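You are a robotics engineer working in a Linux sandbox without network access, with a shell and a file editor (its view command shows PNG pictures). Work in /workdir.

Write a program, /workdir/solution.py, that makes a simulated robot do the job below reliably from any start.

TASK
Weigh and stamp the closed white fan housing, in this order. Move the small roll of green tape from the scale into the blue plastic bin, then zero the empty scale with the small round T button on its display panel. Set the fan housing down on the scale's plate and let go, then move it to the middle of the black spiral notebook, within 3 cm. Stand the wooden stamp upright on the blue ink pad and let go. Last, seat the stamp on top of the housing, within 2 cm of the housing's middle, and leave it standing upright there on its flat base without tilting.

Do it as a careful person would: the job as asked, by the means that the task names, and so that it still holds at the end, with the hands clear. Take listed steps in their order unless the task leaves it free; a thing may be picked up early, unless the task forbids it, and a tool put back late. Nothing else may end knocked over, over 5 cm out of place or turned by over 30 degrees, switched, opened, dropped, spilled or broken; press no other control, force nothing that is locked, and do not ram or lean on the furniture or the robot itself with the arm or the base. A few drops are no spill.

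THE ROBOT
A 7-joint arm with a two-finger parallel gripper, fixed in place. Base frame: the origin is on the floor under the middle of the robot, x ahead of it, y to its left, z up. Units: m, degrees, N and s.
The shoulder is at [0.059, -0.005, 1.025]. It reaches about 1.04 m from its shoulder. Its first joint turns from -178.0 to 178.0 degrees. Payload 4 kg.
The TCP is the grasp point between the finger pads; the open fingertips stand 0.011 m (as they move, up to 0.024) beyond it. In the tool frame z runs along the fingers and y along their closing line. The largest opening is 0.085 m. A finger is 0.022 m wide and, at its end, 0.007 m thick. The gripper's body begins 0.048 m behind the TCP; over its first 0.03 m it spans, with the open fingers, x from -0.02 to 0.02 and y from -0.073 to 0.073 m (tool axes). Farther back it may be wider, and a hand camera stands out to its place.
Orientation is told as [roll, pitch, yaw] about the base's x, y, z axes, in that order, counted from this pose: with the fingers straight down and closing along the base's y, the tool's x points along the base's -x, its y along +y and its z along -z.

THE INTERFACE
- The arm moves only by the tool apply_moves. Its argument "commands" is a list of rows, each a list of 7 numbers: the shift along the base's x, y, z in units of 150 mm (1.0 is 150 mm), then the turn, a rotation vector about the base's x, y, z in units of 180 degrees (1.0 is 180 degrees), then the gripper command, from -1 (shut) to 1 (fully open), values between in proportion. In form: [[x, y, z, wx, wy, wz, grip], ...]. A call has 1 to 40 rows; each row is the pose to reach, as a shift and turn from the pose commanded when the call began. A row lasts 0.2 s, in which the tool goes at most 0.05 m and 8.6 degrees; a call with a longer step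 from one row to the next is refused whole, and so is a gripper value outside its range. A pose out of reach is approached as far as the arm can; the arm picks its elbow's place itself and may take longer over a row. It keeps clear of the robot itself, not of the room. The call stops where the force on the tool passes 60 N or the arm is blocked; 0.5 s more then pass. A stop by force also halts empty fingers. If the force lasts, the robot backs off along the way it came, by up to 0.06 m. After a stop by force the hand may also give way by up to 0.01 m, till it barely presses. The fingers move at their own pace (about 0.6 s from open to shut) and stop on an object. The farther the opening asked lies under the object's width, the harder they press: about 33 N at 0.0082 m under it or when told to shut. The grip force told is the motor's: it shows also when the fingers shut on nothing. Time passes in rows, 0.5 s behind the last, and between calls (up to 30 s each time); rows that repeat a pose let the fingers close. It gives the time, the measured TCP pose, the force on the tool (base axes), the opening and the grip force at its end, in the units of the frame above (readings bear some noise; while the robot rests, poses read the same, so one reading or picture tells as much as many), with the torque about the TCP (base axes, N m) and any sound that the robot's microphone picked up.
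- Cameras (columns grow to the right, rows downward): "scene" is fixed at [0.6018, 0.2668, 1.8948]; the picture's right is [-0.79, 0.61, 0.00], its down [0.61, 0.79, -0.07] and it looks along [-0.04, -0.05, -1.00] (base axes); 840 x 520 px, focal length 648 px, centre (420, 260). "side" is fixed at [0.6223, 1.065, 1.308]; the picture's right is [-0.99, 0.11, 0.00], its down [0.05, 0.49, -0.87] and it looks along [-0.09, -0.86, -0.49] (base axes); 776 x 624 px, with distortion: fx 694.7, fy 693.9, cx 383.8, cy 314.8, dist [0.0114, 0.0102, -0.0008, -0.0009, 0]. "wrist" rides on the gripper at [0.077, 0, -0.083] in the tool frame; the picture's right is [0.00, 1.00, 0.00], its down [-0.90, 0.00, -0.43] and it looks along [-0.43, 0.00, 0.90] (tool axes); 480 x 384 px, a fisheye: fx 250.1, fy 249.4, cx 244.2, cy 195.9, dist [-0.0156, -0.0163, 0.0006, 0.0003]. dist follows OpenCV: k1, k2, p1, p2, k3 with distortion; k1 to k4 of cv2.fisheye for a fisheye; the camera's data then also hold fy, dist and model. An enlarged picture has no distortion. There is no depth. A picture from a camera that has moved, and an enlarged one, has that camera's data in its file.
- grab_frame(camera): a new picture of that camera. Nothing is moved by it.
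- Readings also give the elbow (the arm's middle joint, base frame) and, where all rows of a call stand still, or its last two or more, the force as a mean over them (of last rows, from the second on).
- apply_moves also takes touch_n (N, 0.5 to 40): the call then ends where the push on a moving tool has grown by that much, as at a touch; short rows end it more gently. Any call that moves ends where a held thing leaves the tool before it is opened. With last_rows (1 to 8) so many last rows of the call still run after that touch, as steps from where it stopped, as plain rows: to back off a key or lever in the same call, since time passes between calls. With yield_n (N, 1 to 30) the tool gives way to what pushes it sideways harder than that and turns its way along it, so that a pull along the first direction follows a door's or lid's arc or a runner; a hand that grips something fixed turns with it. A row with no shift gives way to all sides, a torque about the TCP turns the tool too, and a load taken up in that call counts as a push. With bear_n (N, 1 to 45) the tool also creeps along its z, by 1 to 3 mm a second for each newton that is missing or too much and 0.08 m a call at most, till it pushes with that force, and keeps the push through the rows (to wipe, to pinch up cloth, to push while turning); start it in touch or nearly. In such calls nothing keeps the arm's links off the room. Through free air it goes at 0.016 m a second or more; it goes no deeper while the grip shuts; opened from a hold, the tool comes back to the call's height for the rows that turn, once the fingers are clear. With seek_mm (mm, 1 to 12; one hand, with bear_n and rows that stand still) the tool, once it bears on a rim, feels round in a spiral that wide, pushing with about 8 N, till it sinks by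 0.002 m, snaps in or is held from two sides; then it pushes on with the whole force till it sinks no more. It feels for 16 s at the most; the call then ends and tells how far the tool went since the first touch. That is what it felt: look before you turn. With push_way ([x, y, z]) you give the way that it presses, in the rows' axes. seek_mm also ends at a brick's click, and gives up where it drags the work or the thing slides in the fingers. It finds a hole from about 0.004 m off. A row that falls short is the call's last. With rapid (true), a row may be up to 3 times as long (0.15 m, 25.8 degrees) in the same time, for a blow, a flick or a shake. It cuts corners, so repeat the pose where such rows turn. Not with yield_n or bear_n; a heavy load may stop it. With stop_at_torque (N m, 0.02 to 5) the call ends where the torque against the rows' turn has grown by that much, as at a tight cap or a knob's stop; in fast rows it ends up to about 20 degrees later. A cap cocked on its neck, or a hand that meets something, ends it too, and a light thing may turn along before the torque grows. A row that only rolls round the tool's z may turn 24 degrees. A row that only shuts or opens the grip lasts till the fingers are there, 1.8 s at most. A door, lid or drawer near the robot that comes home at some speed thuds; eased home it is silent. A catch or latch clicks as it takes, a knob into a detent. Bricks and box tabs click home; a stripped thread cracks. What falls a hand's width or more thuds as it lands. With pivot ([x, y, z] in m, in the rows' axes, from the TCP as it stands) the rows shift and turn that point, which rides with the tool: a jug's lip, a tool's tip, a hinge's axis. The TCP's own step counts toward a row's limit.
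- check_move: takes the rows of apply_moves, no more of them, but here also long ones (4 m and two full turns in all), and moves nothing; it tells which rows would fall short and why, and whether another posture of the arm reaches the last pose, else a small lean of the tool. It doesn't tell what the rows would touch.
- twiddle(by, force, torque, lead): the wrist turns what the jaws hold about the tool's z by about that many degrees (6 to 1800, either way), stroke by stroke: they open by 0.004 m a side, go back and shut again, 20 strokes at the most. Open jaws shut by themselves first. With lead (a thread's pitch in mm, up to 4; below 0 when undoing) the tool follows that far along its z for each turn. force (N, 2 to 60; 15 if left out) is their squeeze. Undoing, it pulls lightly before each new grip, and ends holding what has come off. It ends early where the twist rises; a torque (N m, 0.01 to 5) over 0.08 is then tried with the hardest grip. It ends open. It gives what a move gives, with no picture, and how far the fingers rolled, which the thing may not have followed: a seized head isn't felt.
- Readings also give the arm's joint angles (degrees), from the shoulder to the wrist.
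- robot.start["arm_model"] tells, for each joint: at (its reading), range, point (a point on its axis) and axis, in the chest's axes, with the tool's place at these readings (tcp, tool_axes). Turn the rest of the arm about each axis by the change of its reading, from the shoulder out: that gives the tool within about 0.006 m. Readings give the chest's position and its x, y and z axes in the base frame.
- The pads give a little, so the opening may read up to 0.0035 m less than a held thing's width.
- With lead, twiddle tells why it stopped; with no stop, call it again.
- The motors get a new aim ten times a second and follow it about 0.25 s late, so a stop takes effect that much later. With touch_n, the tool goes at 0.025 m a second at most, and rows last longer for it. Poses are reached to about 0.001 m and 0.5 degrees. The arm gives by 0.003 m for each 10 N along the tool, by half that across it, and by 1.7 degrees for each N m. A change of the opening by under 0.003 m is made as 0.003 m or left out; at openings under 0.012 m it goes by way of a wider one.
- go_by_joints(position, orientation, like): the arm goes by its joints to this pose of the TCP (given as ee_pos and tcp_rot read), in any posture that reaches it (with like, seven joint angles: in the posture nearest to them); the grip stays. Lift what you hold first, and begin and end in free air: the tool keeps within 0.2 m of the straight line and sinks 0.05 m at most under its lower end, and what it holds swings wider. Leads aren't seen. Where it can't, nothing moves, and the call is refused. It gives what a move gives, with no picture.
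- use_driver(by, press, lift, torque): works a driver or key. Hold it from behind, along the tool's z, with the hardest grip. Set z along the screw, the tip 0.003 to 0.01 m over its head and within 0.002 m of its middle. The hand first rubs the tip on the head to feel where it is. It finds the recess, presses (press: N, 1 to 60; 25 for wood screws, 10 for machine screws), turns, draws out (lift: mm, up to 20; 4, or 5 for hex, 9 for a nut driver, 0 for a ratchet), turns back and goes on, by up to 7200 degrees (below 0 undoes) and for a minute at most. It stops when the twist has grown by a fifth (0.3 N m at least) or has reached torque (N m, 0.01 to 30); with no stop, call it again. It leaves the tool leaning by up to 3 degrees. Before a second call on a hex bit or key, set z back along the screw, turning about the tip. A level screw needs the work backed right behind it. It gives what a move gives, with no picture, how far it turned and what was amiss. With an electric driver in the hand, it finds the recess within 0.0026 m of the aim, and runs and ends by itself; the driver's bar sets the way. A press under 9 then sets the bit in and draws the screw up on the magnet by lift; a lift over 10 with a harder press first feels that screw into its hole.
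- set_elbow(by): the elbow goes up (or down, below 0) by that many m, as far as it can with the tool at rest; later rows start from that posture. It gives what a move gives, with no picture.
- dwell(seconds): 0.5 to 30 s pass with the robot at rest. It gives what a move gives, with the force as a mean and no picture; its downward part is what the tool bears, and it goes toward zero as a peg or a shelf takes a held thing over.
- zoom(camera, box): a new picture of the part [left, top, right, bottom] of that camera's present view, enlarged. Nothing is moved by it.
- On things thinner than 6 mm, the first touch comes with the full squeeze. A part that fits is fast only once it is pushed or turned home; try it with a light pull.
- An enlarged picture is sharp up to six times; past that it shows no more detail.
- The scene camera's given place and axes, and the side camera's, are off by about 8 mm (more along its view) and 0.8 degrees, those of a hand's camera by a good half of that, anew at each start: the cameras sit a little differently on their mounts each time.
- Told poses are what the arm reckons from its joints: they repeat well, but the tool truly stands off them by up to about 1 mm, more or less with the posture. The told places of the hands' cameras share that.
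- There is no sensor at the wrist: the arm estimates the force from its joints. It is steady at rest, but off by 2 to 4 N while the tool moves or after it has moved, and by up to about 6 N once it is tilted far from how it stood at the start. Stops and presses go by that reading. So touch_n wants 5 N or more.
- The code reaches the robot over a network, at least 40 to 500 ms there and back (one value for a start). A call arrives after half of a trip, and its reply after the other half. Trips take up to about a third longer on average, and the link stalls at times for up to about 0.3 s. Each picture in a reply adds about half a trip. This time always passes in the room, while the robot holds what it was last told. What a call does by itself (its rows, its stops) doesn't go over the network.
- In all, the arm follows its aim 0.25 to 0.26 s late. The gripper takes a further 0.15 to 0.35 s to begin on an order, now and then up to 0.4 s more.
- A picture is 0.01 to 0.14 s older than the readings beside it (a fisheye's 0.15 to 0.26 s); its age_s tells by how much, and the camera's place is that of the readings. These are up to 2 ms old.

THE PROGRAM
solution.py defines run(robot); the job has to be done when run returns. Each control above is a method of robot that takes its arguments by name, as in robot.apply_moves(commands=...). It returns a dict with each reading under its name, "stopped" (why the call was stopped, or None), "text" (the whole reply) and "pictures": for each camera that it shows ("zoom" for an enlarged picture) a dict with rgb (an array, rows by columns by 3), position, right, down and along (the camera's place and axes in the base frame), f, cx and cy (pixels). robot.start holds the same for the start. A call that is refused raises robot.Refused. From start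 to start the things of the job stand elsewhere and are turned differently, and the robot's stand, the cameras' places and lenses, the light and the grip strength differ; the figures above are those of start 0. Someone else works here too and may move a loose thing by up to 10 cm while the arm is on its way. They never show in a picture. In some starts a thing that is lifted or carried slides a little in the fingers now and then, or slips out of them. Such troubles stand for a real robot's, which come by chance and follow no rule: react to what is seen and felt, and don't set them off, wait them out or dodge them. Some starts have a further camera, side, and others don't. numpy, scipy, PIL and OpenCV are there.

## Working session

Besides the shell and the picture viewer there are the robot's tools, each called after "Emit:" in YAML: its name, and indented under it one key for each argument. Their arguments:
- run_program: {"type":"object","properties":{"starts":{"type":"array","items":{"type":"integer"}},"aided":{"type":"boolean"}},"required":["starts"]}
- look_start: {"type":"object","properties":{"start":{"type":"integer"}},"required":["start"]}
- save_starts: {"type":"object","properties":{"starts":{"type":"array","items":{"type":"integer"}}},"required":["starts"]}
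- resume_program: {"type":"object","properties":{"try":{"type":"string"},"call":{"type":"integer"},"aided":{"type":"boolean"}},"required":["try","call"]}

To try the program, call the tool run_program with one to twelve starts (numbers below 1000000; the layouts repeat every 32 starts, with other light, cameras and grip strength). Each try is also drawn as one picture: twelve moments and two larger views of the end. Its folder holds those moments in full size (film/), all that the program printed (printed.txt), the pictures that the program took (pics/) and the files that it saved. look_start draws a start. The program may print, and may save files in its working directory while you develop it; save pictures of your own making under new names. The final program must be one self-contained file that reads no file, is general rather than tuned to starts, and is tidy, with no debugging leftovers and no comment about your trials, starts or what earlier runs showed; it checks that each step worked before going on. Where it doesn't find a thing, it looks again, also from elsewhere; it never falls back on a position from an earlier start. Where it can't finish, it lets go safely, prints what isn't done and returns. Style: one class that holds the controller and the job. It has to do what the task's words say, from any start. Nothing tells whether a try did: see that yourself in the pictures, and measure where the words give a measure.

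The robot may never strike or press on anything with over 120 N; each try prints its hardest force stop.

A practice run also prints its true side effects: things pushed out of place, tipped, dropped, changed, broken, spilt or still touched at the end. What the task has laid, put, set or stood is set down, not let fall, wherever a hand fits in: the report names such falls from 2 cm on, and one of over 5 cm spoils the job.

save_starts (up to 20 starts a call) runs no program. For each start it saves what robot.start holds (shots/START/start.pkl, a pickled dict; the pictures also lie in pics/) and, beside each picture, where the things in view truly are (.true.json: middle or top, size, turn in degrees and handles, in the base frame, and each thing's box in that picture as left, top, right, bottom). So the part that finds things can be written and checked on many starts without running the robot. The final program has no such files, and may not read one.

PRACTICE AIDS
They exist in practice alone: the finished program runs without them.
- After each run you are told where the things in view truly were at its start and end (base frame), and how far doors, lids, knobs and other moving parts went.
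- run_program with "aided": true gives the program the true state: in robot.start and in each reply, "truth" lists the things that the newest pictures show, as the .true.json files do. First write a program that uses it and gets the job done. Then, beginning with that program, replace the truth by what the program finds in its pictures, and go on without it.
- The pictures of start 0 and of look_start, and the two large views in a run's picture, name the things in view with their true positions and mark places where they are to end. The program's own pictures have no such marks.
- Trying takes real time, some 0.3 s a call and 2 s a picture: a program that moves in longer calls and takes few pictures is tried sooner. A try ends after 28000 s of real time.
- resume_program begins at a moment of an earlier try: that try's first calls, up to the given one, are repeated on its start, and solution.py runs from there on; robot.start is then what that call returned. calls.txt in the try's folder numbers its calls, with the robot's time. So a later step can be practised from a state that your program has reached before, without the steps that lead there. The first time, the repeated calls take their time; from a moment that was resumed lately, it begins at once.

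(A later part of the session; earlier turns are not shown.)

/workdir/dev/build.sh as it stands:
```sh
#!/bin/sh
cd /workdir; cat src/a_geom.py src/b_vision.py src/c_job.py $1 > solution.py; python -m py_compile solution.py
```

```bash
cd /workdir && head -c 29000 src/c_job.py
```

```text
# ----------------------------------------------------------------------------------------- the job

class StampingJob:
    """The controller and the job."""

    def __init__(self, robot):
        self.robot = robot
        self.bench = BENCH_HEIGHT
        self.correction = {"wrist": np.eye(4), "scene": np.eye(4)}
        self.overview, self.bench_mask = None, 0
        self.where = {}
        self.obstacles = np.empty((0, 3))
        self.blocked = []
        self.grip = WIDEST
        self.held = self.in_hand = self.taken_at = None
        self.clicked = False
        self.note(robot.start)
        model = robot.start["arm_model"]
        joints = np.array(model["point"]) + robot.start["chest position"]
        self.shoulder = np.array([*joints[0, :2], joints[1, 2]])
        self.reach = np.linalg.norm(joints[3] - joints[1]) + np.linalg.norm(joints[5] - joints[3])
        self.hand_length = np.linalg.norm(np.subtract(model["tcp"], model["point"][5]))

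    # Moving

    def note(self, reply):
        """Take in the readings of a reply, and notice if the held thing is gone."""
        self.reading = reply
        self.pose = frame(reply["ee_pos"])
        self.pose[:3, :3] = Rotation.from_euler("xyz", reply["tcp_rot"], degrees=True).as_matrix() * (-1, 1, -1)
        self.width = reply["width"]
        self.clicked |= "click" in str(reply.get("heard", ""))
        if self.held and (not self.gripping(self.held) or "left the tool" in (reply["stopped"] or "")):
            print(f"The {self.held} slipped out of the fingers.")
            fallen = self.pose @ self.in_hand
            fallen[2, 3] = self.ground(self.held, fallen[None, :3, 3])[0]
            self.where[self.held], self.held = fallen, None

    def gripping(self, name):
        return abs(self.width - OPENING[name][1]) < 0.01

    def azimuth(self, points):
        offset = np.asarray(points)[..., :2] - self.shoulder[:2]
        return np.degrees(np.arctan2(offset[..., 1], offset[..., 0]))

    def wrist(self, poses):
        """Where the wrist joint stands from the shoulder."""
        return poses[..., :3, 3] - self.hand_length * poses[..., :3, 2] - self.shoulder

    def within_reach(self, pose, margin=0.006):
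        """The pose, shifted towards or away from the robot as far as is needed to reach it."""
        wrist = self.wrist(pose)
        out = np.linalg.norm(wrist[:2])
        nearest, farthest = np.sqrt(np.maximum(np.square([FOLDED, self.reach - margin]) - wrist[2] ** 2, 0.15 ** 2))
        return frame((*(wrist[:2] * (np.clip(out, nearest, farthest) / out - 1)), 0)) @ pose

    def waypoints(self, goals):
        """Position, heading and lean of the present pose and of each goal, with the last joint kept off its ends."""
        knots = []
        for pose in [self.pose, *goals]:
            heading, lean = heading_and_lean(pose)
            middle = self.azimuth(pose[:3, 3]) + (0 if knots else self.reading["joint angles"][6])
            knots.append([*pose[:3, 3], middle + wrap(heading - middle), *lean])
        return np.array(knots)

    def poses_at(self, waypoints):
        return [self.within_reach(hand_pose(point[:3], point[3], point[4:])) for point in waypoints]

    def follow(self, poses, **options):
        """Run rows through these poses; tells why the arm stopped short, if it did."""
        while poses:
            turns = Rotation.from_matrix([pose[:3, :3] @ self.pose[:3, :3].T for pose in poses[:40]])
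            turns = turns.as_rotvec() / np.pi
            count = int(np.cumprod(np.linalg.norm(turns, axis=1) < 0.9).sum())
            rows = [[*(pose[:3, 3] - self.pose[:3, 3]) / 0.15, *turn, 2 * self.grip / WIDEST - 1]
                    for pose, turn in zip(poses[:count], turns)]
            self.note(self.robot.apply_moves(commands=np.array(rows).tolist(), **options))
            if self.reading["stopped"]:
                return self.reading["stopped"]
            if apart(self.pose, poses[count - 1]) > 0.008:
                return "it fell short"
            poses = poses[count:]
        return None

    def move(self, *goals, step, **options):
        return self.follow(self.poses_at(course(self.waypoints(goals), step)), **options)

        self.grip = float(np.clip(opening, 0, WIDEST))
        self.follow([self.pose] * 2)

    def over_bench(self, points):
        """Which points lie over the bench, away from its edge and from things that are not of the job."""
        ground = points * (1, 1, 0) + (0, 0, self.bench)
        return lookup(cv2.erode(self.bench_mask, np.ones((19, 19), np.uint8)), project(self.overview, ground)) > 0

    def near(self, name, points, margin):
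        """Which points lie over a thing or within a margin of that."""
        pose = self.where[name]
        if tilt_of(pose) < 1:
            return over(name, pose, points, margin)
        middle = place(pose, (0, 0, SIZE[name][2] / 2))
        return np.linalg.norm(points[..., :2] - middle[:2], axis=-1) < max(SIZE[name]) / 2 + margin

    def clear_heights(self, poses):
        """How high the TCP has to be at each pose for the hand and its load to pass over everything."""
        load = [place(self.in_hand, box_points(self.held))] if self.held else []
        points = place(poses, np.vstack(hand_parts(self.width) + load))
        tops = self.bench + np.where(self.over_bench(points) & bool(load), 0.02, 0.09)
        for name, pose in self.where.items():
            if name != self.held:
                tops = np.maximum(tops, self.near(name, points, 0.03) * place(pose, box_points(name))[:, 2].max())
        if len(self.obstacles):
            near = cKDTree(self.obstacles[:, :2]).query(points[..., :2], distance_upper_bound=0.02)[0] < 1
            tops = np.maximum(tops, near * self.obstacles[:, 2].max())
        return poses[:, 2, 3] + (tops - points[..., 2]).max(axis=1) + 0.025

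    def detour(self, ends):
        """Waypoints that lead the load round the bin, the stamp and strange things, and keep it over the bench."""
        way = ends[1] - ends[0]
        aside = np.array([-way[1], way[0], 0, 0, 0, 0]) / max(np.hypot(*way[:2]), 0.1)
        routes = np.array([[ends[0], *(ends[0] + np.outer(shares, way) + shift * aside + (0, 0, 0, turn, 0, 0)), ends[1]]
                           for shares in combinations((0, 0.2, 0.4, 0.6, 0.8, 1), 2)
                           for shift in np.arange(-0.3, 0.31, 0.03) for turn in range(-90, 91, 30)])
        legs = np.diff(routes, axis=1)
        lengths = np.linalg.norm(legs[..., :2], axis=-1) + abs(legs[..., 3]) / 1500
        passed = routes[:, :-1, None] + legs[:, :, None] * np.linspace(0.05, 0.95, 10)[:, None]
        load = place(self.pose @ self.in_hand, box_points(self.held, 0.03) * (0.8, 0.8, 1))[::2] - ends[0, :3]
        spots = (passed[..., :2] @ (1, 1j))[..., None] \
            + np.exp(1j * np.radians(passed[..., 3:4] - ends[0, 3])) * (load[:, :2] @ (1, 1j))
        points = np.stack([spots.real, spots.imag, np.full(spots.shape, self.bench)], axis=-1)
        unsafe = 2.0 * ~self.over_bench(points)
        for name in {"bin", "stamp"} & set(self.where) - {self.held}:
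            unsafe += 1.0 * self.near(name, points, 0.01) + 0.3 * self.near(name, points, 0.04)
        cost = (lengths * (1 + 20 * np.sqrt(unsafe.mean(axis=-1)).mean(axis=-1))).sum(axis=1)
        best = np.argsort(cost)[:300]
        strain = [self.strain(np.array([hand_pose(point[:3], point[3], point[4:]) for point in route[1:3]])).max()
                  for route in routes[best]]
        return routes[best[np.argmin(cost[best] + 0.05 * np.array(strain))]]

    def travel(self, goal):
        """Go to a pose over the tops of the things, a load no higher than needed; it ends early if that is lost."""
        held = self.held
        for extra in (0, 0.06):
            ends = self.waypoints([goal])
            route = np.vstack([ends[0], course(self.detour(ends) if held else ends, 0.02)])
            heights = np.maximum(self.clear_heights(np.array(self.poses_at(route))) + extra, route[:, 2])
            way = np.cumsum(np.linalg.norm(np.diff(route, axis=0, prepend=route[:1]) * (1, 1, 0, 0.002, 0, 0), axis=1))
            route[:, 2] = (heights - 0.6 * np.maximum(abs(way[:, None] - way) - 0.02, 0)).max(axis=1)
            stopped = self.follow(self.poses_at(course(np.vstack([ends[0], route, ends[1]]), 0.03 if held else 0.04)))
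            if not stopped or self.held != held:
                return
        raise RuntimeError(f"the arm could not get through ({stopped})")

    # Seeing

    def view(self, camera):
        """A new picture; from the wrist, without what the hand hides."""
        picture = self.robot.grab_frame(camera=camera)["pictures"][camera]
        view = make_view(picture, self.correction[camera])
        if camera != "wrist":
            return view
        fingers_and_palm = hand_parts(self.width)[:7]
        return without(view, [place(self.pose, part) for part in fingers_and_palm])

    def bodies(self, names):
        """The convex parts of these things, where they now are."""
        return [place(self.pose @ self.in_hand if name == self.held else self.where[name], part)
                for name in names for part in MODELS[name].parts]

    def ground(self, name, positions):
        """The height of what a thing would rest on at each position."""
        heights = np.full(len(positions), self.bench)
        for other in list(SEAT)[:list(SIZE).index(name)] if name in OPENING else []:
            if other in self.where and other != self.held:
                on = over(other, self.where[other], positions)
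                heights[on] = np.maximum(heights[on], self.where[other][2, 3] + SEAT[other][2])
        return heights

    def find(self, view, name, centre, radius, rise=0.0, least=RECOGNISED):
        """The pose of a thing that a view shows near a point, or None; rise is how unsure its height is.

        The pose in which it was last seen is favoured, the more so while a load hides part of the view.
        """
        model, last = MODELS[name], self.where.get(name)
        rise = max(rise, 0.005 * (name in OPENING))
        maps = features(view, pixel_size(view, centre))
        positions = lattice(centre, radius, max(0.004, min(SIZE[name][:2]) / 20))
        positions[:, 2] = self.ground(name, positions)
        poses = [refine(view, model, pose, (0.008, 0.008, rise, 0, 0, 6))
                 for rest in model.rests for pose in search(view, maps, model, positions, rest)]
        favour = np.zeros(len(poses))
        if last is not None:
            for index, pose in enumerate(poses):
                if tilt_of(pose) < 1:
                    alike = round(wrap(yaw_of(last) - yaw_of(pose)) / model.period) * model.period
                    poses[index] = pose @ frame(turn=(0, 0, alike))
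            poses.append(refine(view, model, last, (0.003, 0.003, rise, 0, 0, 2), (0.004, 0.003, 0.002, 0.002)))
            favour = np.append([0.15 * (apart(pose, last) < 0.035) for pose in poses[:-1]], 0.35 if self.held else 0.2)
        scores = favour + [likeness(view, maps, model, pose) for pose in poses]
        return poses[scores.argmax()] if (scores > least).any() else None

    def look(self, name, view=None, **options):
        """Update a thing's pose from the wrist camera; tells whether it was seen."""
        level = self.where[name][2, 3]
        on_top = [other for other in OPENING if other != name and other in self.where and (
            other == self.held or self.where[other][2, 3] > level + 0.008
            and over(name, self.where[name], self.where[other][:3, 3]))]
        view = without(view or self.view("wrist"), self.bodies(on_top), 5)
        pose = self.find(view, name, self.where[name][:3, 3], 0.13, **options)
        if pose is not None:
            self.where[name] = pose
        return pose is not None

    def survey(self, camera, *names):
        """Look all over the bench for these things and for those not yet seen; gives the names of those found."""
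        view, found = self.view(camera), []
        middle = np.array([self.shoulder[0] + 0.45, self.shoulder[1], self.bench])
        for name in [name for name in SIZE if name in names or name not in self.where]:
            pose = self.find(view, name, middle, 0.9, rise=0.015, least=UNMISTAKABLE[name])
            if pose is not None and np.linalg.norm(pose[:2, 3] - self.shoulder[:2]) < self.reach + 0.25:
                self.where[name] = raised(pose, self.ground(name, pose[None, :3, 3])[0]
                                          - place(pose, box_points(name))[:, 2].min())
                found.append(name)
        if camera == "scene":
            self.overview, self.bench_mask = view, self.bench_mask | bare_bench(view, self.bodies(self.where))
        return found

    def viewpoint(self, point, plumb=False):
        """A hand pose from which the wrist camera has a point in full view; if plumb, from straight above it."""
        azimuth = self.azimuth(point)
        out = np.array([np.cos(np.radians(azimuth)), np.sin(np.radians(azimuth))])
        for lean in range(0, 50, 5):
            pose = hand_pose(point, azimuth, lean * out)
            if plumb:
                pose = raised(pose, 0.27) @ frame(-np.array(CAMERA))
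            else:
                pose = frame((*(-0.035 * out), 0)) @ backed(pose, 0.16 / np.cos(np.radians(lean)) ** 0.5)
            if np.linalg.norm(self.wrist(pose)) < self.reach - 0.03:
                break
        return self.within_reach(pose)

    def inspect(self, name, **options):
        """Go and look at a thing from close by; if it is not there, look for it from elsewhere."""
        def seen():
            self.travel(self.viewpoint(self.where[name][:3, 3]))
            return self.look(name, **options)

        self.grip = WIDEST
        if name in self.where and seen():
            return
        for azimuth in (None, -20, 15, 50, 85):
            if azimuth is not None:
                spot = place(frame(self.shoulder, (0, 0, azimuth)), (0.5, 0, self.bench + 0.12 - self.shoulder[2]))
                self.travel(self.viewpoint(spot))
            if any(name in self.survey(camera, name) and seen() for camera in ("scene", "wrist")):
                return
        raise RuntimeError(f"the {name} was not found")

    def calibrate(self):
        """Correct the wrist camera's place by the sight of the fingers, then the survey by that of the scale."""
        here = self.pose
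        for shift in (0, 0.06, -0.06):
            self.travel(frame((0, shift, 0)) @ here)
            view = make_view(self.robot.grab_frame(camera="wrist")["pictures"]["wrist"])
            correction = camera_error(view, self.pose, self.width)
            if correction is not None:
                break
        else:
            raise RuntimeError("the wrist camera could not be calibrated")
        self.correction["wrist"] = correction
        surveyed = dict(self.where)
        self.inspect("scale", rise=0.02)
        error = self.where["scale"][:3, 3] - surveyed.pop("scale", self.where["scale"])[:3, 3]
        error[2] = self.where["scale"][2, 3] - self.bench
        self.bench += error[2]
        self.where.update({name: frame(error) @ pose for name, pose in surveyed.items()})
        self.correction["scene"] = frame(error @ self.overview.pose[:3, :3])

    def map_obstacles(self, name):
        """Find what stands up from the bench beside a thing, with further looks from where something may."""
        self.obstacles = np.empty((0, 3))
        centre = place(self.where[name], (0, 0, SIZE[name][2] / 2))
        centre[2] = self.bench
        if self.ground(name, centre[None])[0] > self.bench:
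            return
        known = self.bodies(self.where)
        views = [self.view("wrist")]
        masks = [bare_bench(views[0], known)]
        axes = self.where[name][:3, 1::-1].T
        across = axes[np.argmin(abs(axes[:, 2]) > 0.5)] * (1, 1, 0)
        for side in (across, -across):
            beside = project(views[0], lattice(centre + 0.045 * side, 0.05, 0.004))
            if lookup(views[0].usable - masks[0], beside).mean() > 0.02:
                for distance in (0.05, 0.1):
                    self.travel(self.viewpoint(centre + distance * side, plumb=True))
                    views.append(self.view("wrist"))
                    masks.append(bare_bench(views[-1], known))
        self.obstacles = standing_up(views, masks, lattice(centre, 0.14, 0.003))

    def track_load(self, view):
        """Update how the held thing sits in the fingers; tells whether it was seen there."""
        model, pivot = MODELS[self.held], frame(self.pose[:3, 3])
        offset = np.linalg.inv(pivot) @ self.pose @ self.in_hand
        turned = SimpleNamespace(parts=[place(offset, part) for part in model.parts],
                                 marks=[place(offset, mark) for mark in model.marks])
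        fits = [refine(view, turned, frame(pivot[:3, 3], pitch * self.pose[:3, 1]), (0.003, 0.003, 0.003, 4, 4, 4))
                for pitch in (0, -10, 10, -20, 20)]
        scores = [support(view, turned, fit)[0] + 0.05 * (fit is fits[0]) for fit in fits]
        fit = fits[np.argmax(scores)]
        if max(scores) > 0.55 and apart(fit, pivot) > 0.003:
            self.in_hand = np.linalg.inv(self.pose) @ fit @ offset
        return max(scores) > 0.4

    # Planning

    def strain(self, poses):
        """How ill each hand pose suits the arm."""
        heading, lean = heading_and_lean(poses)
        twist = abs(wrap(heading - self.azimuth(poses[:, :3, 3])))
        wrist = self.wrist(poses)
        stretch = np.linalg.norm(wrist, axis=1)
        spare = np.minimum(self.reach - stretch, stretch - FOLDED + 0.01)
        return (penalty(twist - 50, 60) + penalty(twist - 120, 3) + penalty(0.03 - spare, 0.015)
                + penalty(0.01 - spare, 0.0005) + penalty(0.24 - np.linalg.norm(wrist[:, :2], axis=1), 0.02)
                + penalty(np.linalg.norm(lean, axis=1), 35))

    def crowding(self, poses, points, but, floor):
        """How near points that ride on each pose come to the things (but these), to obstacles and to a floor."""
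        points = place(poses, points)
        gaps = [distance_to(name, pose, points).min(axis=1) for name, pose in self.where.items()
                if name not in but and np.linalg.norm(poses[:, :2, 3] - pose[:2, 3], axis=1).min() < 0.4]
        cost = sum(penalty(0.012 - gap, 0.004) for gap in gaps) + penalty(floor - points[..., 2].min(axis=1), 0.0003)
        if len(self.obstacles):
            gaps = cKDTree(self.obstacles).query(points, distance_upper_bound=0.02)[0]
            cost += penalty(0.012 - gaps.min(axis=1), 0.004) + penalty(0.005 - gaps, 0.002).sum(axis=1)
        return cost

    def rate(self, poses, awkward, opening, but, floor, count):
        """The costs of hand poses, with crowding counted for the most promising and the others ruled out."""
        cost = awkward + self.strain(poses)
        chosen = np.argsort(cost)[:count]
        total = np.full(len(cost), np.inf)
        total[chosen] = cost[chosen] + self.crowding(poses[chosen], np.vstack(hand_parts(opening)), but, floor + 0.002)
        return total

    def beneath(self, name):
        """A thing and those that it rests on."""
        pose = self.where[name]
        return {name} | {other for other in SEAT if other in self.where and other != "bin"
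                         and self.where[other][2, 3] < pose[2, 3] and over(other, self.where[other], pose[:3, 3], 0.008)}

    def plan_setting(self, name, target, grasp):
        """The pose in which a thing, so held, is best set on the target, and its cost."""
        spots, awkward = placements(target)
        spots = self.where[target] @ spots
        floor = spots[:, 2, 3].min()
        if target == "bin":
            out = np.radians(self.azimuth(spots[0, :3, 3]))
            tips = [frame((0, 0, 0.031 * np.sin(np.radians(tip))), tip * np.array([np.sin(out), -np.cos(out), 0]))
                    @ frame(turn=(0, 0, turn)) for tip in range(0, 26, 5) for turn in range(0, 360, 10)]
            awkward = (awkward[:, None] + [penalty(tilt_of(tip), 10) for tip in tips]).ravel()
            spots = (np.array([frame(spot[:3, 3]) for spot in spots])[:, None] @ np.array(tips)).reshape(-1, 4, 4)
            but = {name}
        else:
            but = {name} | self.beneath(target)
            awkward = awkward + self.crowding(spots, box_points(name), but, 0)
        cost = self.rate(spots @ grasp, awkward, OPENING[name][1] + 0.012, but, floor, 3000)
        return spots[cost.argmin()], cost.min()

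    def plan_grasp(self, name, target):
        """The hand pose, in the thing's frame, that best suits both taking it and setting it on the target."""
        poses, awkward = grasps(name)
        pose = self.where[name]
        for blocked in self.blocked:
            awkward = awkward + [20 * (apart(hand, blocked) < 0.012) for hand in pose @ poses]
        floor = self.ground(name, pose[None, :3, 3])[0]
        cost = self.rate(pose @ poses, awkward, OPENING[name][0], self.beneath(name), floor, len(poses))
        best, least, alike = None, np.inf, {}
        for index in np.argsort(cost)[:120]:
            if cost[index] >= least:
                break
            key = tuple(np.round(np.linalg.inv(poses[index])[:3, 2:], 3).ravel()) if name == "tape" else index
            if key not in alike:
                alike[key] = self.plan_setting(name, target, poses[index])[1]
            if cost[index] + alike[key] < least:
                best, least = poses[index], cost[index] + alike[key]
        return best

    # Handling

    def pick(self, name, target):
        """Take up a thing that has just been inspected; tells whether it is in the hand."""
        self.map_obstacles(name)
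        before, grasp = self.where[name], self.plan_grasp(name, target)
        self.grip = OPENING[name][0]
        self.travel(backed(before @ grasp, 0.075))
        stopped = self.move(backed(before @ grasp, 0.045), step=0.005, touch_n=10)
        if not stopped and (not self.look(name) or apart(self.where[name], before) > 0.012):
            return False
        goal = self.where[name] @ grasp
        if stopped or self.move(backed(goal, 0.04), goal, step=0.005, touch_n=8):
            self.blocked.append(goal)
            self.move(backed(self.pose, 0.05), step=0.02)
            return False
        self.set_grip(0)
        if not self.gripping(name):
            self.blocked.append(goal)
            self.withdraw(name)
            return False
        self.held, self.taken_at, self.in_hand = name, self.pose, np.linalg.inv(self.pose) @ self.where[name]
        self.move(backed(self.pose, 0.02), step=0.01)
        return self.held is not None

    def withdraw(self, name):
        """Open the fingers round a thing and take them away from it."""
        self.set_grip(self.width + 0.012 if name == "tape" else OPENING[name][0])
        back = backed(self.pose, 0.03)
        self.move(back, raised(back, 0.04), step=0.02)

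    def lower(self, goal):
        """Lower the held thing until it touches, at about a hand pose; tells whether it touched."""
        return bool(self.move(raised(goal, 0.012), step=0.005, touch_n=7)
                    or self.move(raised(goal, -0.012), step=0.0015, touch_n=5)) and self.held is not None

    def release(self):
        name, self.held = self.held, None
        pose = self.pose @ self.in_hand
        self.where[name] = frame((*pose[:2, 3], self.ground(name, pose[None, :3, 3])[0]), (0, 0, yaw_of(pose)))
        self.withdraw(name)

    def put(self, name, target):
        """Carry the held thing to the target and set it down; tells whether it was let go there."""
        for _ in range(3):
            before = self.where[target]
            spot = self.plan_setting(name, target, np.linalg.inv(self.in_hand))[0]
            self.travel(raised(spot, 0.08 if target == "bin" else 0.03) @ np.linalg.inv(self.in_hand))
            if not self.held:
                return False
            view = self.view("wrist")
            self.track_load(view)
            if not self.look(target, view):
                break
            if apart(self.where[target], before) < SEAT_TOLERANCE[target] / 2:
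                self.where[target] = before
                goal = spot @ np.linalg.inv(self.in_hand)
                if self.lower(goal) and self.pose[2, 3] < goal[2, 3] + 0.009:
                    self.release()
                    return True
            if not self.held:
                return False
        self.put_back()
        return False

    def put_back(self):
        """Set the held thing down where it was taken."""
        self.travel(raised(self.taken_at, 0.03))
        if self.held:
            self.lower(self.taken_at)
        if self.held:
            self.release()

    def seated(self, name, target):
        """Whether a thing is known to stand upright in its place on the target."""
        offset = place(np.linalg.inv(self.where[target]), self.where[name][:3, 3]) - SEAT[target]
        return np.hypot(*offset[:2]) < SEAT_TOLERANCE[target] and abs(offset[2]) < 0.012 and tilt_of(self.where[name]) < 5

    def confirm(self, name, target):
        """Look at a thing and its target, and tell whether it stands in its place there."""
        self.inspect(name)
        if not self.look(target):
            self.inspect(target)
        return self.seated(name, target)

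    def bring(self, name, target):
        """Move a thing onto a target and let go of it, as often as it takes until it is seen to stand there."""
        self.blocked = []
        for _ in range(8):
            self.inspect(target)
            self.survey("scene")
            self.inspect(name)
            if target == "housing" and tilt_of(self.where[name]) > 45:
                self.bring(name, "pad")
            elif self.pick(name, target) and self.put(name, target) and self.confirm(name, target):
                return
        raise RuntimeError(f"the {name} could not be set on the {target}")

    def tare(self):
        """Press the T button with the shut fingertips, a little deeper each time until it clicks."""
        self.clicked = False
        for _ in range(4):
            self.inspect("scale")
            before = self.where["scale"]
            self.grip = 0
            self.travel(raised(self.on_button(), 0.03))
            if not self.look("scale") or apart(self.where["scale"], before) > 0.012:
                continue
            goal = self.on_button()
            self.move(raised(goal, 0.006), step=0.01)
            self.move(raised(goal, -0.008), step=0.001, touch_n=7)
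            touch = self.pose
            for depth in (0.003, 0.006, 0.009):
                self.move(raised(touch, -depth), step=0.001)
                if self.clicked:
                    break
            self.move(raised(goal, 0.05), step=0.02)
            if self.clicked:
                return
        raise RuntimeError("the T button did not click")

    def on_button(self):
        """The hand pose in which the shut fingertips rest on the T button."""
        top = place(self.where["scale"], BUTTON)
        return backed(hand_pose(top, self.azimuth(top)), fingertip(0))

    def stamp_housing(self):
        """Seat the inked stamp on the housing, making sure that this still lies in the middle of the notebook."""
        for _ in range(3):
            if not self.confirm("housing", "notebook"):
                self.bring("housing", "notebook")
            self.bring("stamp", "housing")
            if self.confirm("housing", "notebook"):
                return
            self.bring("stamp", "pad")
        raise RuntimeError("the housing did not stay in the middle of the notebook")

    def work(self):
        steps = {
            "move the tape into the bin": lambda: self.bring("tape", "bin"),
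            "zero the scale": self.tare,
            "weigh the housing": lambda: self.bring("housing", "scale"),
            "move the housing to the notebook": lambda: self.bring("housing", "notebook"),
            "stand the stamp on the ink pad": lambda: self.bring("stamp", "pad"),
            "seat the stamp on the housing": self.stamp_housing,
        }
        try:
            self.survey("scene")
            self.calibrate()
            for task in list(steps):
                steps[task]()
                del steps[task]
            print("The job is done.")
        except (RuntimeError, self.robot.Refused) as trouble:
            print(f"Stopped: {trouble}. Not done: {'; '.join(steps)}.")
            self.stand_down()

    def stand_down(self):
        """Put down what is held, and take the hand out of the way."""
        try:
            if self.held:
                self.put_back()
            self.move(raised(self.pose, max(self.bench + 0.2 - self.pose[2, 3], 0)), step=0.02)
        except (RuntimeError, self.rob
```

```bash
cd /workdir && tail -c +29001 src/c_job.py; echo ------; cat src/z_dev.py
```

```text
ot.Refused) as trouble:
            print(f"The hand could not be cleared: {trouble}.")


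def run(robot):
    StampingJob(robot).work()
------

import pickle,time,traceback
LOG=open('dev.txt','w')
def log(*a):
    LOG.write(' '.join(str(x) for x in a)+'\n'); LOG.flush()
NAMES={'insulating tape':'tape','parts bin':'bin','closed fan housing':'housing','log book':'notebook','rubber stamp':'stamp'}
def truth_poses(truth):
    out={}
    for t in truth:
        if t['name'] in NAMES:
            n=NAMES[t['name']]; p=frame((*t['centre'][:2],t['centre'][2]-SIZE[n][2]/2),(0,0,t['yaw']))
            if n=='bin': p=p@frame((0,-0.004,0))
            out[n]=(p,t.get('tilt',0))
        elif t['name']=='bench scale pan': out['scale']=(frame(t['top'],(0,0,t['yaw']))@frame((0,-0.018,-0.018)),0)
        elif t['name']=='ink pad' and 'top' in t: out['pad']=(frame(t['top'],(0,0,t['yaw']))@frame((0,0,-0.014)),0)
    return out
_likeness=likeness; SC=[]
def likeness(*a):
    SC.append(_likeness(*a)); return SC[-1]
class Spy:
    def __init__(s,r): s.r=r; s.last=None; s.n=0
    def __getattr__(s,k): return getattr(s.r,k)
    def grab_frame(s,**k):
        s.n+=1; s.last=s.r.grab_frame(**k); return s.last
    def apply_moves(s,**k):
        s.n+=1; return s.r.apply_moves(**k)
class Dev(StampingJob):
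    def __init__(s,robot):
        s.log=[]; super().__init__(Spy(robot))
    def follow(s,poses,**k):
        r=super().follow(poses,**k); o=s.reading
        log(f"  #{s.robot.n} t={o['t']} n={len(poses)} {k or ''} ee={o['ee_pos']} err={np.round((s.pose[:3,3]-poses[-1][:3,3])*1000,1)} w={o['width']} F={o['contact_force']} j={np.round(o['joint angles']).astype(int).tolist()} {'STOP '+r[:90] if r else ''} {'HEARD '+str(o['heard']) if o.get('heard') else ''}")
        return r
    def view(s,camera):
        v=super().view(camera); o=s.robot.last
        s.log.append(dict(name=camera,pic=o['pictures'][camera],pose=s.pose,width=s.width,held=s.held,in_hand=s.in_hand,truth=o.get('truth',[]),t=s.reading['t'],where=dict(s.where),correction=s.correction[camera],bench=s.bench))
        return v
    def find(s,view,name,c,r,**k):
        SC.clear(); t0=time.time(); last=s.where.get(name); p=super().find(view,name,c,r,**k)
        s.log[-1]['name']=name; s.log[-1]['found']=p
        T=truth_poses(s.robot.last.get('truth',[])); m=f"find {name} pic{len(s.log)-1} {np.round(SC,2)} {time.time()-t0:.1f}s"
        if p is None: m+=' NOTFOUND'
        else:
            m+=f" at {np.round(p[:3,3],4)} yaw {yaw_of(p):.0f} tilt {tilt_of(p):.0f}"
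            if last is not None: m+=f" d={apart(p,last)*1000:.1f}"
            if name in T:
                e=(place(p,(0,0,SIZE[name][2]/2))-place(T[name][0],(0,0,SIZE[name][2]/2)))*1000; m+=f" ERR {np.round(e,1)} truetilt {T[name][1]}"+(' BIGERR' if np.linalg.norm(e)>(40 if r>0.5 else 4.5) else '')
        log(m); return p
    def track_load(s,v):
        a=s.in_hand; r=super().track_load(v); log('track',s.held,r,f'{apart(a,s.in_hand)*1000:.1f} tilt {tilt_of(s.pose@s.in_hand):.0f}'); return r
    def map_obstacles(s,n):
        super().map_obstacles(n); log('obstacles',n,len(s.obstacles)); s.log[-1]['obstacles']=s.obstacles
    def plan_grasp(s,n,t):
        t0=time.time(); g=super().plan_grasp(n,t); h,l=heading_and_lean(g); log('grasp',n,np.round(g[:3,3],3),f'head {h:.0f} lean',np.round(l),f'{time.time()-t0:.1f}s'); return g
    def detour(s,e):
        t0=time.time(); r=super().detour(e); log('detour',np.round(r[:,[0,1,3]],2).tolist(),f'{time.time()-t0:.1f}s'); return r
    def bring(s,n,t):
        log('BRING',n,t); super().bring(n,t)
    def pick(s,n,t):
        r=super().pick(n,t); log('pick',n,r or 'PICKFAIL'); return r
    def put(s,n,t):
        r=super().put(n,t); log('put',n,r or 'PUTFAIL'); return r
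    def confirm(s,n,t):
        r=super().confirm(n,t); log('confirm',n,t,r or 'UNSEATED',np.round((place(np.linalg.inv(s.where[t]),s.where[n][:3,3])-SEAT[t])*1000,1)); return r
    def calibrate(s):
        super().calibrate(); log('calibrated',np.round(s.correction['wrist'][:3,3]*1000,1),np.round(s.correction['scene'][:3,3]*1000,1),'bench',round(s.bench,4))
def run(robot):
    j=Dev(robot)
    try: j.work()
    except Exception: log('CRASH',traceback.format_exc()); print('CRASH')
    finally: pickle.dump(j.log,open('log.pkl','wb'))
```

```bash
cd /workdir && dev/build.sh src/z_dev.py && ls runs | tail -15
```

```text
010_start20
010_start21
010_start22
011_start23
011_start24
011_start25
011_start27
011_start28
011_start29
011_start30
011_start31
015_start17
015_start21
015_start42
015_start69
```

Emit:
run_program:
  starts: [17,21,42,69,15,26,4,0]
  aided: true

```text
start 17: the program ran to its end; ended at 275 s after 126 calls; force stops 0; side effects: none; picture: runs/016_start17/film.png
truly, at the start (base frame, m): insulating tape middle [0.748, 0.0, 0.787], turned -90.0 degrees; parts bin middle [0.669, 0.216, 0.793], turned -114.0 degrees; bench scale tare button middle [0.644, -0.055, 0.779], slid to -0.0 (shut 0.0, open 0.002); closed fan housing middle [0.711, 0.418, 0.773], turned -90.0 degrees; bench scale pan top [0.748, 0.0, 0.778], turned -90.0 degrees; log book middle [0.421, 0.483, 0.766], turned 20.0 degrees; rubber stamp middle [0.356, 0.038, 0.798], turned -90.0 degrees; ink pad top [0.441, -0.03, 0.774], turned 178.0 degrees; ink pad middle [0.44, -0.066, 0.768], turned 178.0 degrees; fan wheel middle [0.716, 0.349, 0.772], turned to -0.0 degrees (shut 0.0, open 360.0)
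truly, at the end (base frame, m): insulating tape middle [0.677, 0.212, 0.773], turned -32.0 degrees; parts bin middle [0.669, 0.216, 0.793], turned -114.0 degrees; bench scale tare button middle [0.644, -0.055, 0.779], slid to -0.0 (shut 0.0, open 0.002); closed fan housing middle [0.423, 0.484, 0.786], turned -70.0 degrees; bench scale pan top [0.748, 0.0, 0.778], turned -90.0 degrees; log book middle [0.421, 0.483, 0.766], turned 20.0 degrees; rubber stamp middle [0.429, 0.48, 0.837], turned -70.0 degrees; ink pad top [0.441, -0.03, 0.774], turned 178.0 degrees; fan wheel middle [0.452, 0.42, 0.785], turned to 1.7 degrees (shut 0.0, open 360.0); lot card middle [0.45, 0.75, 0.761], turned -90.0 degrees; battery lead middle [0.672, 0.612, 0.762]; green-ringed battery plug middle [0.727, 0.578, 0.762], turned -53.0 degrees; battery lead middle [0.657, 0.702, 0.762]
truly, parts that move: bench scale tare button slides from 0 (shut) to 2 (open) mm: -0 at the start, -0 to 2 on the way, -0 at the end; fan wheel turns from 0 (shut) to 360 (open) degrees: -0 at the start, -0 to 1.7 on the way, 1.7 at the end; speed dial turns from -50 (shut) to 50 (open) degrees: 0 at the start, 0 to 0 on the way, 0 at the end; reset button slides from 0 (shut) to 4 (open) mm: -0 at the start, -0 to -0 on the way, -0 at the end; packing carton left flap turns from 0 (shut) to 130 (open) degrees: 100 at the start, 100 to 100 on the way, 100 at the end; emergency stop slides from 0 (shut) to 5 (open) mm: 0 at the start, 0 to 0 on the way, 0 at the end; stop button slides from 0 (shut) to 4 (open) mm: -0 at the start, -0 to -0 on the way, -0 at the end; start button slides from 0 (shut) to 4 (open) mm: -0 at the start, -0 to -0 on the way, -0 at the end
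The job is done.

start 21: the program ran to its end; ended at 291 s after 126 calls; force stops 0; side effects: none; picture: runs/016_start21/film.png
truly, at the start (base frame, m): insulating tape middle [0.698, -0.05, 0.787], turned -90.0 degrees; parts bin middle [0.53, 0.192, 0.793], turned -38.0 degrees; bench scale tare button middle [0.594, -0.105, 0.779], slid to -0.0 (shut 0.0, open 0.002); closed fan housing middle [0.677, 0.369, 0.773], turned -90.0 degrees; bench scale pan top [0.698, -0.05, 0.778], turned -90.0 degrees; log book middle [0.402, 0.471, 0.766], turned -8.0 degrees; rubber stamp middle [0.329, -0.033, 0.798], turned -90.0 degrees; ink pad top [0.352, 0.082, 0.774], turned -2.0 degrees; ink pad middle [0.353, 0.118, 0.768], turned -2.0 degrees; fan wheel middle [0.682, 0.3, 0.772], turned to 0.0 degrees (shut 0.0, open 360.0)
truly, at the end (base frame, m): insulating tape middle [0.535, 0.199, 0.773], turned -103.0 degrees; parts bin middle [0.53, 0.192, 0.793], turned -38.0 degrees; bench scale tare button middle [0.594, -0.105, 0.779], slid to -0.0 (shut 0.0, open 0.002); closed fan housing middle [0.404, 0.471, 0.786], turned -98.0 degrees; bench scale pan top [0.698, -0.05, 0.778], turned -90.0 degrees; log book middle [0.402, 0.471, 0.766], turned -8.0 degrees; rubber stamp middle [0.408, 0.464, 0.837], turned 82.0 degrees; ink pad top [0.352, 0.082, 0.774], turned -2.0 degrees; fan wheel middle [0.399, 0.401, 0.785], turned to 0.3 degrees (shut 0.0, open 360.0); lot card middle [0.4, 0.7, 0.761], turned -90.0 degrees; battery lead middle [0.622, 0.562, 0.762]; battery lead middle [0.607, 0.652, 0.762]; green-ringed battery plug middle [0.677, 0.528, 0.762], turned -53.0 degrees; white-ringed battery plug middle [0.627, 0.63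, 0.762], turned 20.0 degrees; ink pad middle [0.353, 0.118, 0.768], turned -2.0 degrees; green-ringed battery middle [0.735, 0.58, 0.769], turned -177.0 degrees
truly, parts that move: bench scale tare button slides from 0 (shut) to 2 (open) mm: -0 at the start, -0 to 2 on the way, -0 at the end; fan wheel turns from 0 (shut) to 360 (open) degrees: 0 at the start, 0 to 0.8 on the way, 0.3 at the end; speed dial turns from -50 (shut) to 50 (open) degrees: 0 at the start, 0 to 0 on the way, 0 at the end; reset button slides from 0 (shut) to 4 (open) mm: -0 at the start, -0 to -0 on the way, -0 at the end; emergency stop slides from 0 (shut) to 5 (open) mm: 0 at the start, 0 to 0 on the way, 0 at the end; stop button slides from 0 (shut) to 4 (open) mm: -0 at the start, -0 to -0 on the way, -0 at the end; packing carton left flap turns from 0 (shut) to 130 (open) degrees: 100 at the start, 100 to 100 on the way, 100 at the end; main switch turns from 0 (shut) to 90 (open) degrees: 0 at the start, 0 to 0 on the way, 0 at the end
The job is done.

start 42: the program ran to its end; ended at 282 s after 138 calls; force stops 0; side effects: none; picture: runs/016_start42/film.png
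truly, at the start (base frame, m): insulating tape middle [0.698, 0.0, 0.787], turned -90.0 degrees; parts bin middle [0.753, 0.235, 0.793], turned 178.0 degrees; bench scale tare button middle [0.594, -0.055, 0.779], slid to -0.0 (shut 0.0, open 0.002); closed fan housing middle [0.629, 0.474, 0.773], turned -90.0 degrees; bench scale pan top [0.698, 0.0, 0.778], turned -90.0 degrees; log book middle [0.394, 0.446, 0.766], turned -156.0 degrees; rubber stamp middle [0.305, 0.162, 0.798], turned -90.0 degrees; ink pad top [0.472, 0.22, 0.774], turned -91.0 degrees; ink pad middle [0.508, 0.22, 0.768], turned -91.0 degrees; bench scale middle [0.68, 0.0, 0.769], turned -90.0 degrees
truly, at the end (base frame, m): insulating tape middle [0.752, 0.251, 0.773], turned -78.0 degrees; parts bin middle [0.753, 0.235, 0.793], turned 178.0 degrees; bench scale tare button middle [0.594, -0.055, 0.779], slid to -0.0 (shut 0.0, open 0.002); closed fan housing middle [0.392, 0.445, 0.786], turned -81.0 degrees; bench scale pan top [0.698, 0.0, 0.778], turned -90.0 degrees; log book middle [0.394, 0.446, 0.766], turned -156.0 degrees; rubber stamp middle [0.396, 0.439, 0.837], turned -81.0 degrees; ink pad top [0.472, 0.22, 0.774], turned -91.0 degrees; fan wheel middle [0.408, 0.377, 0.785], turned to 0.4 degrees (shut 0.0, open 360.0); ink pad middle [0.508, 0.22, 0.768], turned -91.0 degrees; battery lead middle [0.622, 0.612, 0.762]; lot card middle [0.4, 0.75, 0.761], turned -90.0 degrees; green-ringed battery plug middle [0.677, 0.578, 0.762], turned -53.0 degrees; battery lead middle [0.607, 0.703, 0.762]
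truly, parts that move: bench scale tare button slides from 0 (shut) to 2 (open) mm: -0 at the start, -0 to 2 on the way, -0 at the end; packing carton left flap turns from 0 (shut) to 130 (open) degrees: 100 at the start, 100 to 100 on the way, 100 at the end; speed dial turns from -50 (shut) to 50 (open) degrees: 0 at the start, 0 to 0 on the way, 0 at the end; emergency stop slides from 0 (shut) to 5 (open) mm: 0 at the start, 0 to 0 on the way, 0 at the end; stop button slides from 0 (shut) to 4 (open) mm: -0 at the start, -0 to -0 on the way, -0 at the end; start button slides from 0 (shut) to 4 (open) mm: -0 at the start, -0 to -0 on the way, -0 at the end; main switch turns from 0 (shut) to 90 (open) degrees: 0 at the start, 0 to 0 on the way, 0 at the end; packing carton front flap turns from 0 (shut) to 130 (open) degrees: 105 at the start, 105 to 105 on the way, 105 at the end
The job is done.

start 69: the program ran to its end; ended at 274 s after 126 calls; force stops 0; side effects: none; picture: runs/016_start69/film.png
truly, at the start (base frame, m): insulating tape middle [0.698, 0.0, 0.787], turned -90.0 degrees; parts bin middle [0.595, 0.3, 0.793], turned -56.0 degrees; bench scale tare button middle [0.594, -0.055, 0.779], slid to -0.0 (shut 0.0, open 0.002); closed fan housing middle [0.432, 0.327, 0.773], turned -90.0 degrees; bench scale pan top [0.698, 0.0, 0.778], turned -90.0 degrees; log book middle [0.398, 0.544, 0.766], turned 75.0 degrees; rubber stamp middle [0.324, 0.147, 0.798], turned -90.0 degrees; ink pad top [0.468, -0.046, 0.774], turned 6.0 degrees; fan wheel middle [0.437, 0.258, 0.772], turned to -0.0 degrees (shut 0.0, open 360.0)
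truly, at the end (base frame, m): insulating tape middle [0.606, 0.308, 0.773], turned -106.0 degrees; parts bin middle [0.595, 0.3, 0.793], turned -56.0 degrees; bench scale tare button middle [0.594, -0.055, 0.779], slid to -0.0 (shut 0.0, open 0.002); closed fan housing middle [0.399, 0.546, 0.786], turned 180.0 degrees; bench scale pan top [0.698, 0.0, 0.778], turned -90.0 degrees; log book middle [0.398, 0.544, 0.766], turned 75.0 degrees; rubber stamp middle [0.393, 0.542, 0.837], turned 180.0 degrees; ink pad top [0.468, -0.046, 0.774], turned 6.0 degrees; fan wheel middle [0.33, 0.54, 0.785], turned to 0.3 degrees (shut 0.0, open 360.0); lot card middle [0.4, 0.75, 0.761], turned -90.0 degrees; battery lead middle [0.622, 0.612, 0.762]; battery lead middle [0.607, 0.702, 0.762]; white-ringed battery plug middle [0.627, 0.68, 0.762], turned 20.0 degrees; green-ringed battery plug middle [0.677, 0.578, 0.762], turned -53.0 degrees; battery lead middle [0.611, 0.799, 0.762]; green-ringed battery middle [0.735, 0.63, 0.769], turned -177.0 degrees
truly, parts that move: bench scale tare button slides from 0 (shut) to 2 (open) mm: -0 at the start, -0 to 2 on the way, -0 at the end; fan wheel turns from 0 (shut) to 360 (open) degrees: -0 at the start, -0.1 to 0.3 on the way, 0.3 at the end; packing carton left flap turns from 0 (shut) to 130 (open) degrees: 100 at the start, 100 to 100 on the way, 100 at the end; reset button slides from 0 (shut) to 4 (open) mm: -0 at the start, -0 to -0 on the way, -0 at the end; packing carton front flap turns from 0 (shut) to 130 (open) degrees: 105 at the start, 105 to 105 on the way, 105 at the end; packing carton back flap turns from 0 (shut) to 130 (open) degrees: 95 at the start, 95 to 95 on the way, 95 at the end; run button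 slides from 0 (shut) to 4 (open) mm: -0 at the start, -0 to -0 on the way, -0 at the end; mode dial turns from -60 (shut) to 60 (open) degrees: -60 at the start, -60 to -60 on the way, -60 at the end
The job is done.

start 15: the program ran to its end; ended at 281 s after 125 calls; force stops 0; side effects: none; picture: runs/016_start15/film.png
truly, at the start (base frame, m): insulating tape middle [0.67, 0.317, 0.787], turned -45.0 degrees; parts bin middle [0.426, 0.476, 0.793], turned -133.0 degrees; bench scale tare button middle [0.636, 0.205, 0.779], slid to -0.0 (shut 0.0, open 0.002); closed fan housing middle [0.36, 0.726, 0.773], turned -45.0 degrees; bench scale pan top [0.67, 0.317, 0.778], turned -45.0 degrees; log book middle [0.157, 0.52, 0.766], turned -135.0 degrees; rubber stamp middle [0.531, 0.222, 0.798], turned -45.0 degrees; ink pad top [0.348, 0.284, 0.774], turned 2.0 degrees; ink pad middle [0.347, 0.32, 0.768], turned 2.0 degrees
truly, at the end (base frame, m): insulating tape middle [0.434, 0.47, 0.773], turned -16.0 degrees; parts bin middle [0.426, 0.476, 0.793], turned -133.0 degrees; bench scale tare button middle [0.636, 0.205, 0.779], slid to -0.0 (shut 0.0, open 0.002); closed fan housing middle [0.157, 0.518, 0.786], turned -45.0 degrees; bench scale pan top [0.67, 0.317, 0.778], turned -45.0 degrees; log book middle [0.157, 0.52, 0.766], turned -135.0 degrees; rubber stamp middle [0.165, 0.516, 0.837], turned 136.0 degrees; ink pad top [0.348, 0.284, 0.774], turned 2.0 degrees; fan wheel middle [0.211, 0.473, 0.785], turned to 0.4 degrees (shut 0.0, open 360.0); battery lead middle [0.184, 0.696, 0.762]; green-ringed battery plug middle [0.246, 0.71, 0.762], turned -8.0 degrees; ink pad middle [0.347, 0.32, 0.768],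 turned 2.0 degrees; white-ringed battery plug middle [0.139, 0.748, 0.762], turned 65.0 degrees; battery lead middle [0.109, 0.749, 0.762]; lot card middle [-0.071, 0.636, 0.761], turned -45.0 degrees; green-ringed battery middle [0.251, 0.789, 0.769], turned -132.0 degrees
truly, parts that move: bench scale tare button slides from 0 (shut) to 2 (open) mm: -0 at the start, -0 to 2 on the way, -0 at the end; packing carton left flap turns from 0 (shut) to 130 (open) degrees: 100 at the start, 100 to 100 on the way, 100 at the end; emergency stop slides from 0 (shut) to 5 (open) mm: 0 at the start, 0 to 0 on the way, 0 at the end; reset button slides from 0 (shut) to 4 (open) mm: -0 at the start, -0 to -0 on the way, -0 at the end; speed dial turns from -50 (shut) to 50 (open) degrees: 0 at the start, 0 to 0 on the way, 0 at the end; stop button slides from 0 (shut) to 4 (open) mm: -0 at the start, -0 to -0 on the way, -0 at the end; start button slides from 0 (shut) to 4 (open) mm: -0 at the start, -0 to -0 on the way, -0 at the end; fan wheel turns from 0 (shut) to 360 (open) degrees: -0 at the start, -0 to 0.7 on the way, 0.4 at the end
The job is done.

start 26: the program ran to its end; ended at 301 s after 147 calls; force stops 0; side effects: none; picture: runs/016_start26/film.png
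truly, at the start (base frame, m): insulating tape middle [0.748, -0.05, 0.787], turned -90.0 degrees; parts bin middle [0.847, 0.15, 0.793], turned 55.0 degrees; bench scale tare button middle [0.644, -0.105, 0.779], slid to -0.0 (shut 0.0, open 0.002); closed fan housing middle [0.722, 0.384, 0.773], turned -90.0 degrees; bench scale pan top [0.748, -0.05, 0.778], turned -90.0 degrees; log book middle [0.44, 0.497, 0.766], turned -14.0 degrees; rubber stamp middle [0.368, 0.092, 0.798], turned -90.0 degrees; ink pad top [0.537, 0.116, 0.774], turned 71.0 degrees; bench scale middle [0.73, -0.05, 0.769], turned -90.0 degrees; packing carton front flap middle [0.783, -0.38, 0.896], turned to 105.0 degrees (shut 0.0, open 130.0); ink pad middle [0.503, 0.128, 0.768], turned 71.0 degrees
truly, at the end (base frame, m): insulating tape middle [0.836, 0.153, 0.773], turned -27.0 degrees; parts bin middle [0.847, 0.15, 0.793], turned 55.0 degrees; bench scale tare button middle [0.644, -0.105, 0.779], slid to -0.0 (shut 0.0, open 0.002); closed fan housing middle [0.442, 0.498, 0.786], turned -105.0 degrees; bench scale pan top [0.748, -0.05, 0.778], turned -90.0 degrees; log book middle [0.44, 0.497, 0.766], turned -14.0 degrees; rubber stamp middle [0.445, 0.491, 0.837], turned -104.0 degrees; ink pad top [0.537, 0.116, 0.774], turned 71.0 degrees; fan wheel middle [0.43, 0.429, 0.785], turned to 2.6 degrees (shut 0.0, open 360.0); lot card middle [0.45, 0.7, 0.761], turned -90.0 degrees; battery lead middle [0.672, 0.562, 0.762]; battery lead middle [0.657, 0.653, 0.762]; white-ringed battery plug middle [0.677, 0.63, 0.762], turned 20.0 degrees; green-ringed battery plug middle [0.727, 0.528, 0.762], turned -53.0 degrees; ink pad middle [0.503, 0.128, 0.768], turned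 71.0 degrees; battery lead middle [0.661, 0.749, 0.762]
truly, parts that move: bench scale tare button slides from 0 (shut) to 2 (open) mm: -0 at the start, -0 to 2 on the way, -0 at the end; packing carton front flap turns from 0 (shut) to 130 (open) degrees: 105 at the start, 105 to 105 on the way, 105 at the end; packing carton left flap turns from 0 (shut) to 130 (open) degrees: 100 at the start, 100 to 100 on the way, 100 at the end; reset button slides from 0 (shut) to 4 (open) mm: -0 at the start, -0 to -0 on the way, -0 at the end; emergency stop slides from 0 (shut) to 5 (open) mm: 0 at the start, 0 to 0 on the way, 0 at the end; speed dial turns from -50 (shut) to 50 (open) degrees: 0 at the start, 0 to 0 on the way, 0 at the end; stop button slides from 0 (shut) to 4 (open) mm: -0 at the start, -0 to -0 on the way, -0 at the end; start button slides from 0 (shut) to 4 (open) mm: -0 at the start, -0 to -0 on the way, -0 at the end
The housing slipped out of the fingers.
The job is done.

start 4: the program ran to its end; ended at 259 s after 122 calls; force stops 0; side effects: none; picture: runs/016_start4/film.png
truly, at the start (base frame, m): insulating tape middle [0.698, 0.0, 0.787], turned -90.0 degrees; parts bin middle [0.68, 0.261, 0.793], turned 166.0 degrees; bench scale tare button middle [0.594, -0.055, 0.779], slid to -0.0 (shut 0.0, open 0.002); closed fan housing middle [0.721, 0.477, 0.773], turned -90.0 degrees; bench scale pan top [0.698, 0.0, 0.778], turned -90.0 degrees; log book middle [0.386, 0.454, 0.766], turned 68.0 degrees; rubber stamp middle [0.536, 0.096, 0.798], turned -90.0 degrees; ink pad top [0.385, 0.098, 0.774], turned 172.0 degrees; ink pad middle [0.38, 0.062, 0.768], turned 172.0 degrees; bench scale middle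 [0.68, 0.0, 0.769], turned -90.0 degrees
truly, at the end (base frame, m): insulating tape middle [0.678, 0.254, 0.773], turned -94.0 degrees; parts bin middle [0.68, 0.261, 0.793], turned 166.0 degrees; bench scale tare button middle [0.594, -0.055, 0.779], slid to -0.0 (shut 0.0, open 0.002); closed fan housing middle [0.386, 0.457, 0.786], turned 173.0 degrees; bench scale pan top [0.698, 0.0, 0.778], turned -90.0 degrees; log book middle [0.386, 0.454, 0.766], turned 68.0 degrees; rubber stamp middle [0.379, 0.455, 0.837], turned 173.0 degrees; ink pad top [0.385, 0.098, 0.774], turned 172.0 degrees; fan wheel middle [0.317, 0.46, 0.785], turned to 1.2 degrees (shut 0.0, open 360.0); battery lead middle [0.622, 0.612, 0.762]; lot card middle [0.4, 0.75, 0.761], turned -90.0 degrees; green-ringed battery plug middle [0.677, 0.578, 0.762], turned -53.0 degrees; ink pad middle [0.38, 0.062, 0.768], turned 172.0 degrees
truly, parts that move: bench scale tare button slides from 0 (shut) to 2 (open) mm: -0 at the start, -0 to 2 on the way, -0 at the end; reset button slides from 0 (shut) to 4 (open) mm: -0 at the start, -0 to -0 on the way, -0 at the end; speed dial turns from -50 (shut) to 50 (open) degrees: 0 at the start, 0 to 0 on the way, 0 at the end; packing carton left flap turns from 0 (shut) to 130 (open) degrees: 100 at the start, 100 to 100 on the way, 100 at the end; emergency stop slides from 0 (shut) to 5 (open) mm: 0 at the start, 0 to 0 on the way, 0 at the end; stop button slides from 0 (shut) to 4 (open) mm: -0 at the start, -0 to -0 on the way, -0 at the end; start button slides from 0 (shut) to 4 (open) mm: -0 at the start, -0 to -0 on the way, -0 at the end; main switch turns from 0 (shut) to 90 (open) degrees: 0 at the start, 0 to 0 on the way, 0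 at the end
The job is done.

start 0: the program ran to its end; ended at 278 s after 126 calls; force stops 0; side effects: none; picture: runs/016_start0/film.png
truly, at the start (base frame, m): insulating tape middle [0.798, 0.0, 0.787], turned -90.0 degrees; parts bin middle [0.701, 0.192, 0.793], turned 96.0 degrees; bench scale tare button middle [0.694, -0.055, 0.779], slid to -0.0 (shut 0.0, open 0.002); closed fan housing middle [0.694, 0.421, 0.773], turned -90.0 degrees; bench scale pan top [0.798, 0.0, 0.778], turned -90.0 degrees; log book middle [0.456, 0.521, 0.766], turned 179.0 degrees; rubber stamp middle [0.459, 0.186, 0.798], turned -90.0 degrees; ink pad top [0.528, 0.003, 0.774], turned -76.0 degrees; ink pad middle [0.563, 0.012, 0.768], turned -76.0 degrees; packing carton front flap middle [0.833, -0.33, 0.896], turned to 105.0 degrees (shut 0.0, open 130.0)
truly, at the end (base frame, m): insulating tape middle [0.719, 0.193, 0.773], turned -56.0 degrees; parts bin middle [0.701, 0.192, 0.793], turned 96.0 degrees; bench scale tare button middle [0.694, -0.055, 0.779], slid to -0.0 (shut 0.0, open 0.002); closed fan housing middle [0.456, 0.522, 0.786], turned -92.0 degrees; bench scale pan top [0.798, 0.0, 0.778], turned -90.0 degrees; log book middle [0.456, 0.521, 0.766], turned 179.0 degrees; rubber stamp middle [0.46, 0.516, 0.837], turned -91.0 degrees; ink pad top [0.528, 0.003, 0.774], turned -76.0 degrees; fan wheel middle [0.459, 0.452, 0.785], turned to 0.6 degrees (shut 0.0, open 360.0); lot card middle [0.5, 0.75, 0.761], turned -90.0 degrees; battery lead middle [0.722, 0.612, 0.762]; battery lead middle [0.707, 0.702, 0.762]; green-ringed battery plug middle [0.777, 0.578, 0.762], turned -53.0 degrees
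truly, parts that move: bench scale tare button slides from 0 (shut) to 2 (open) mm: -0 at the start, -0 to 2 on the way, -0 at the end; packing carton front flap turns from 0 (shut) to 130 (open) degrees: 105 at the start, 105 to 105 on the way, 105 at the end; packing carton left flap turns from 0 (shut) to 130 (open) degrees: 100 at the start, 100 to 100 on the way, 100 at the end; reset button slides from 0 (shut) to 4 (open) mm: -0 at the start, -0 to -0 on the way, -0 at the end; emergency stop slides from 0 (shut) to 5 (open) mm: 0 at the start, 0 to 0 on the way, 0 at the end; speed dial turns from -50 (shut) to 50 (open) degrees: 0 at the start, 0 to 0 on the way, 0 at the end; stop button slides from 0 (shut) to 4 (open) mm: -0 at the start, -0 to -0 on the way, -0 at the end; start button slides from 0 (shut) to 4 (open) mm: -0 at the start, -0 to -0 on the way, -0 at the end
The job is done.
```

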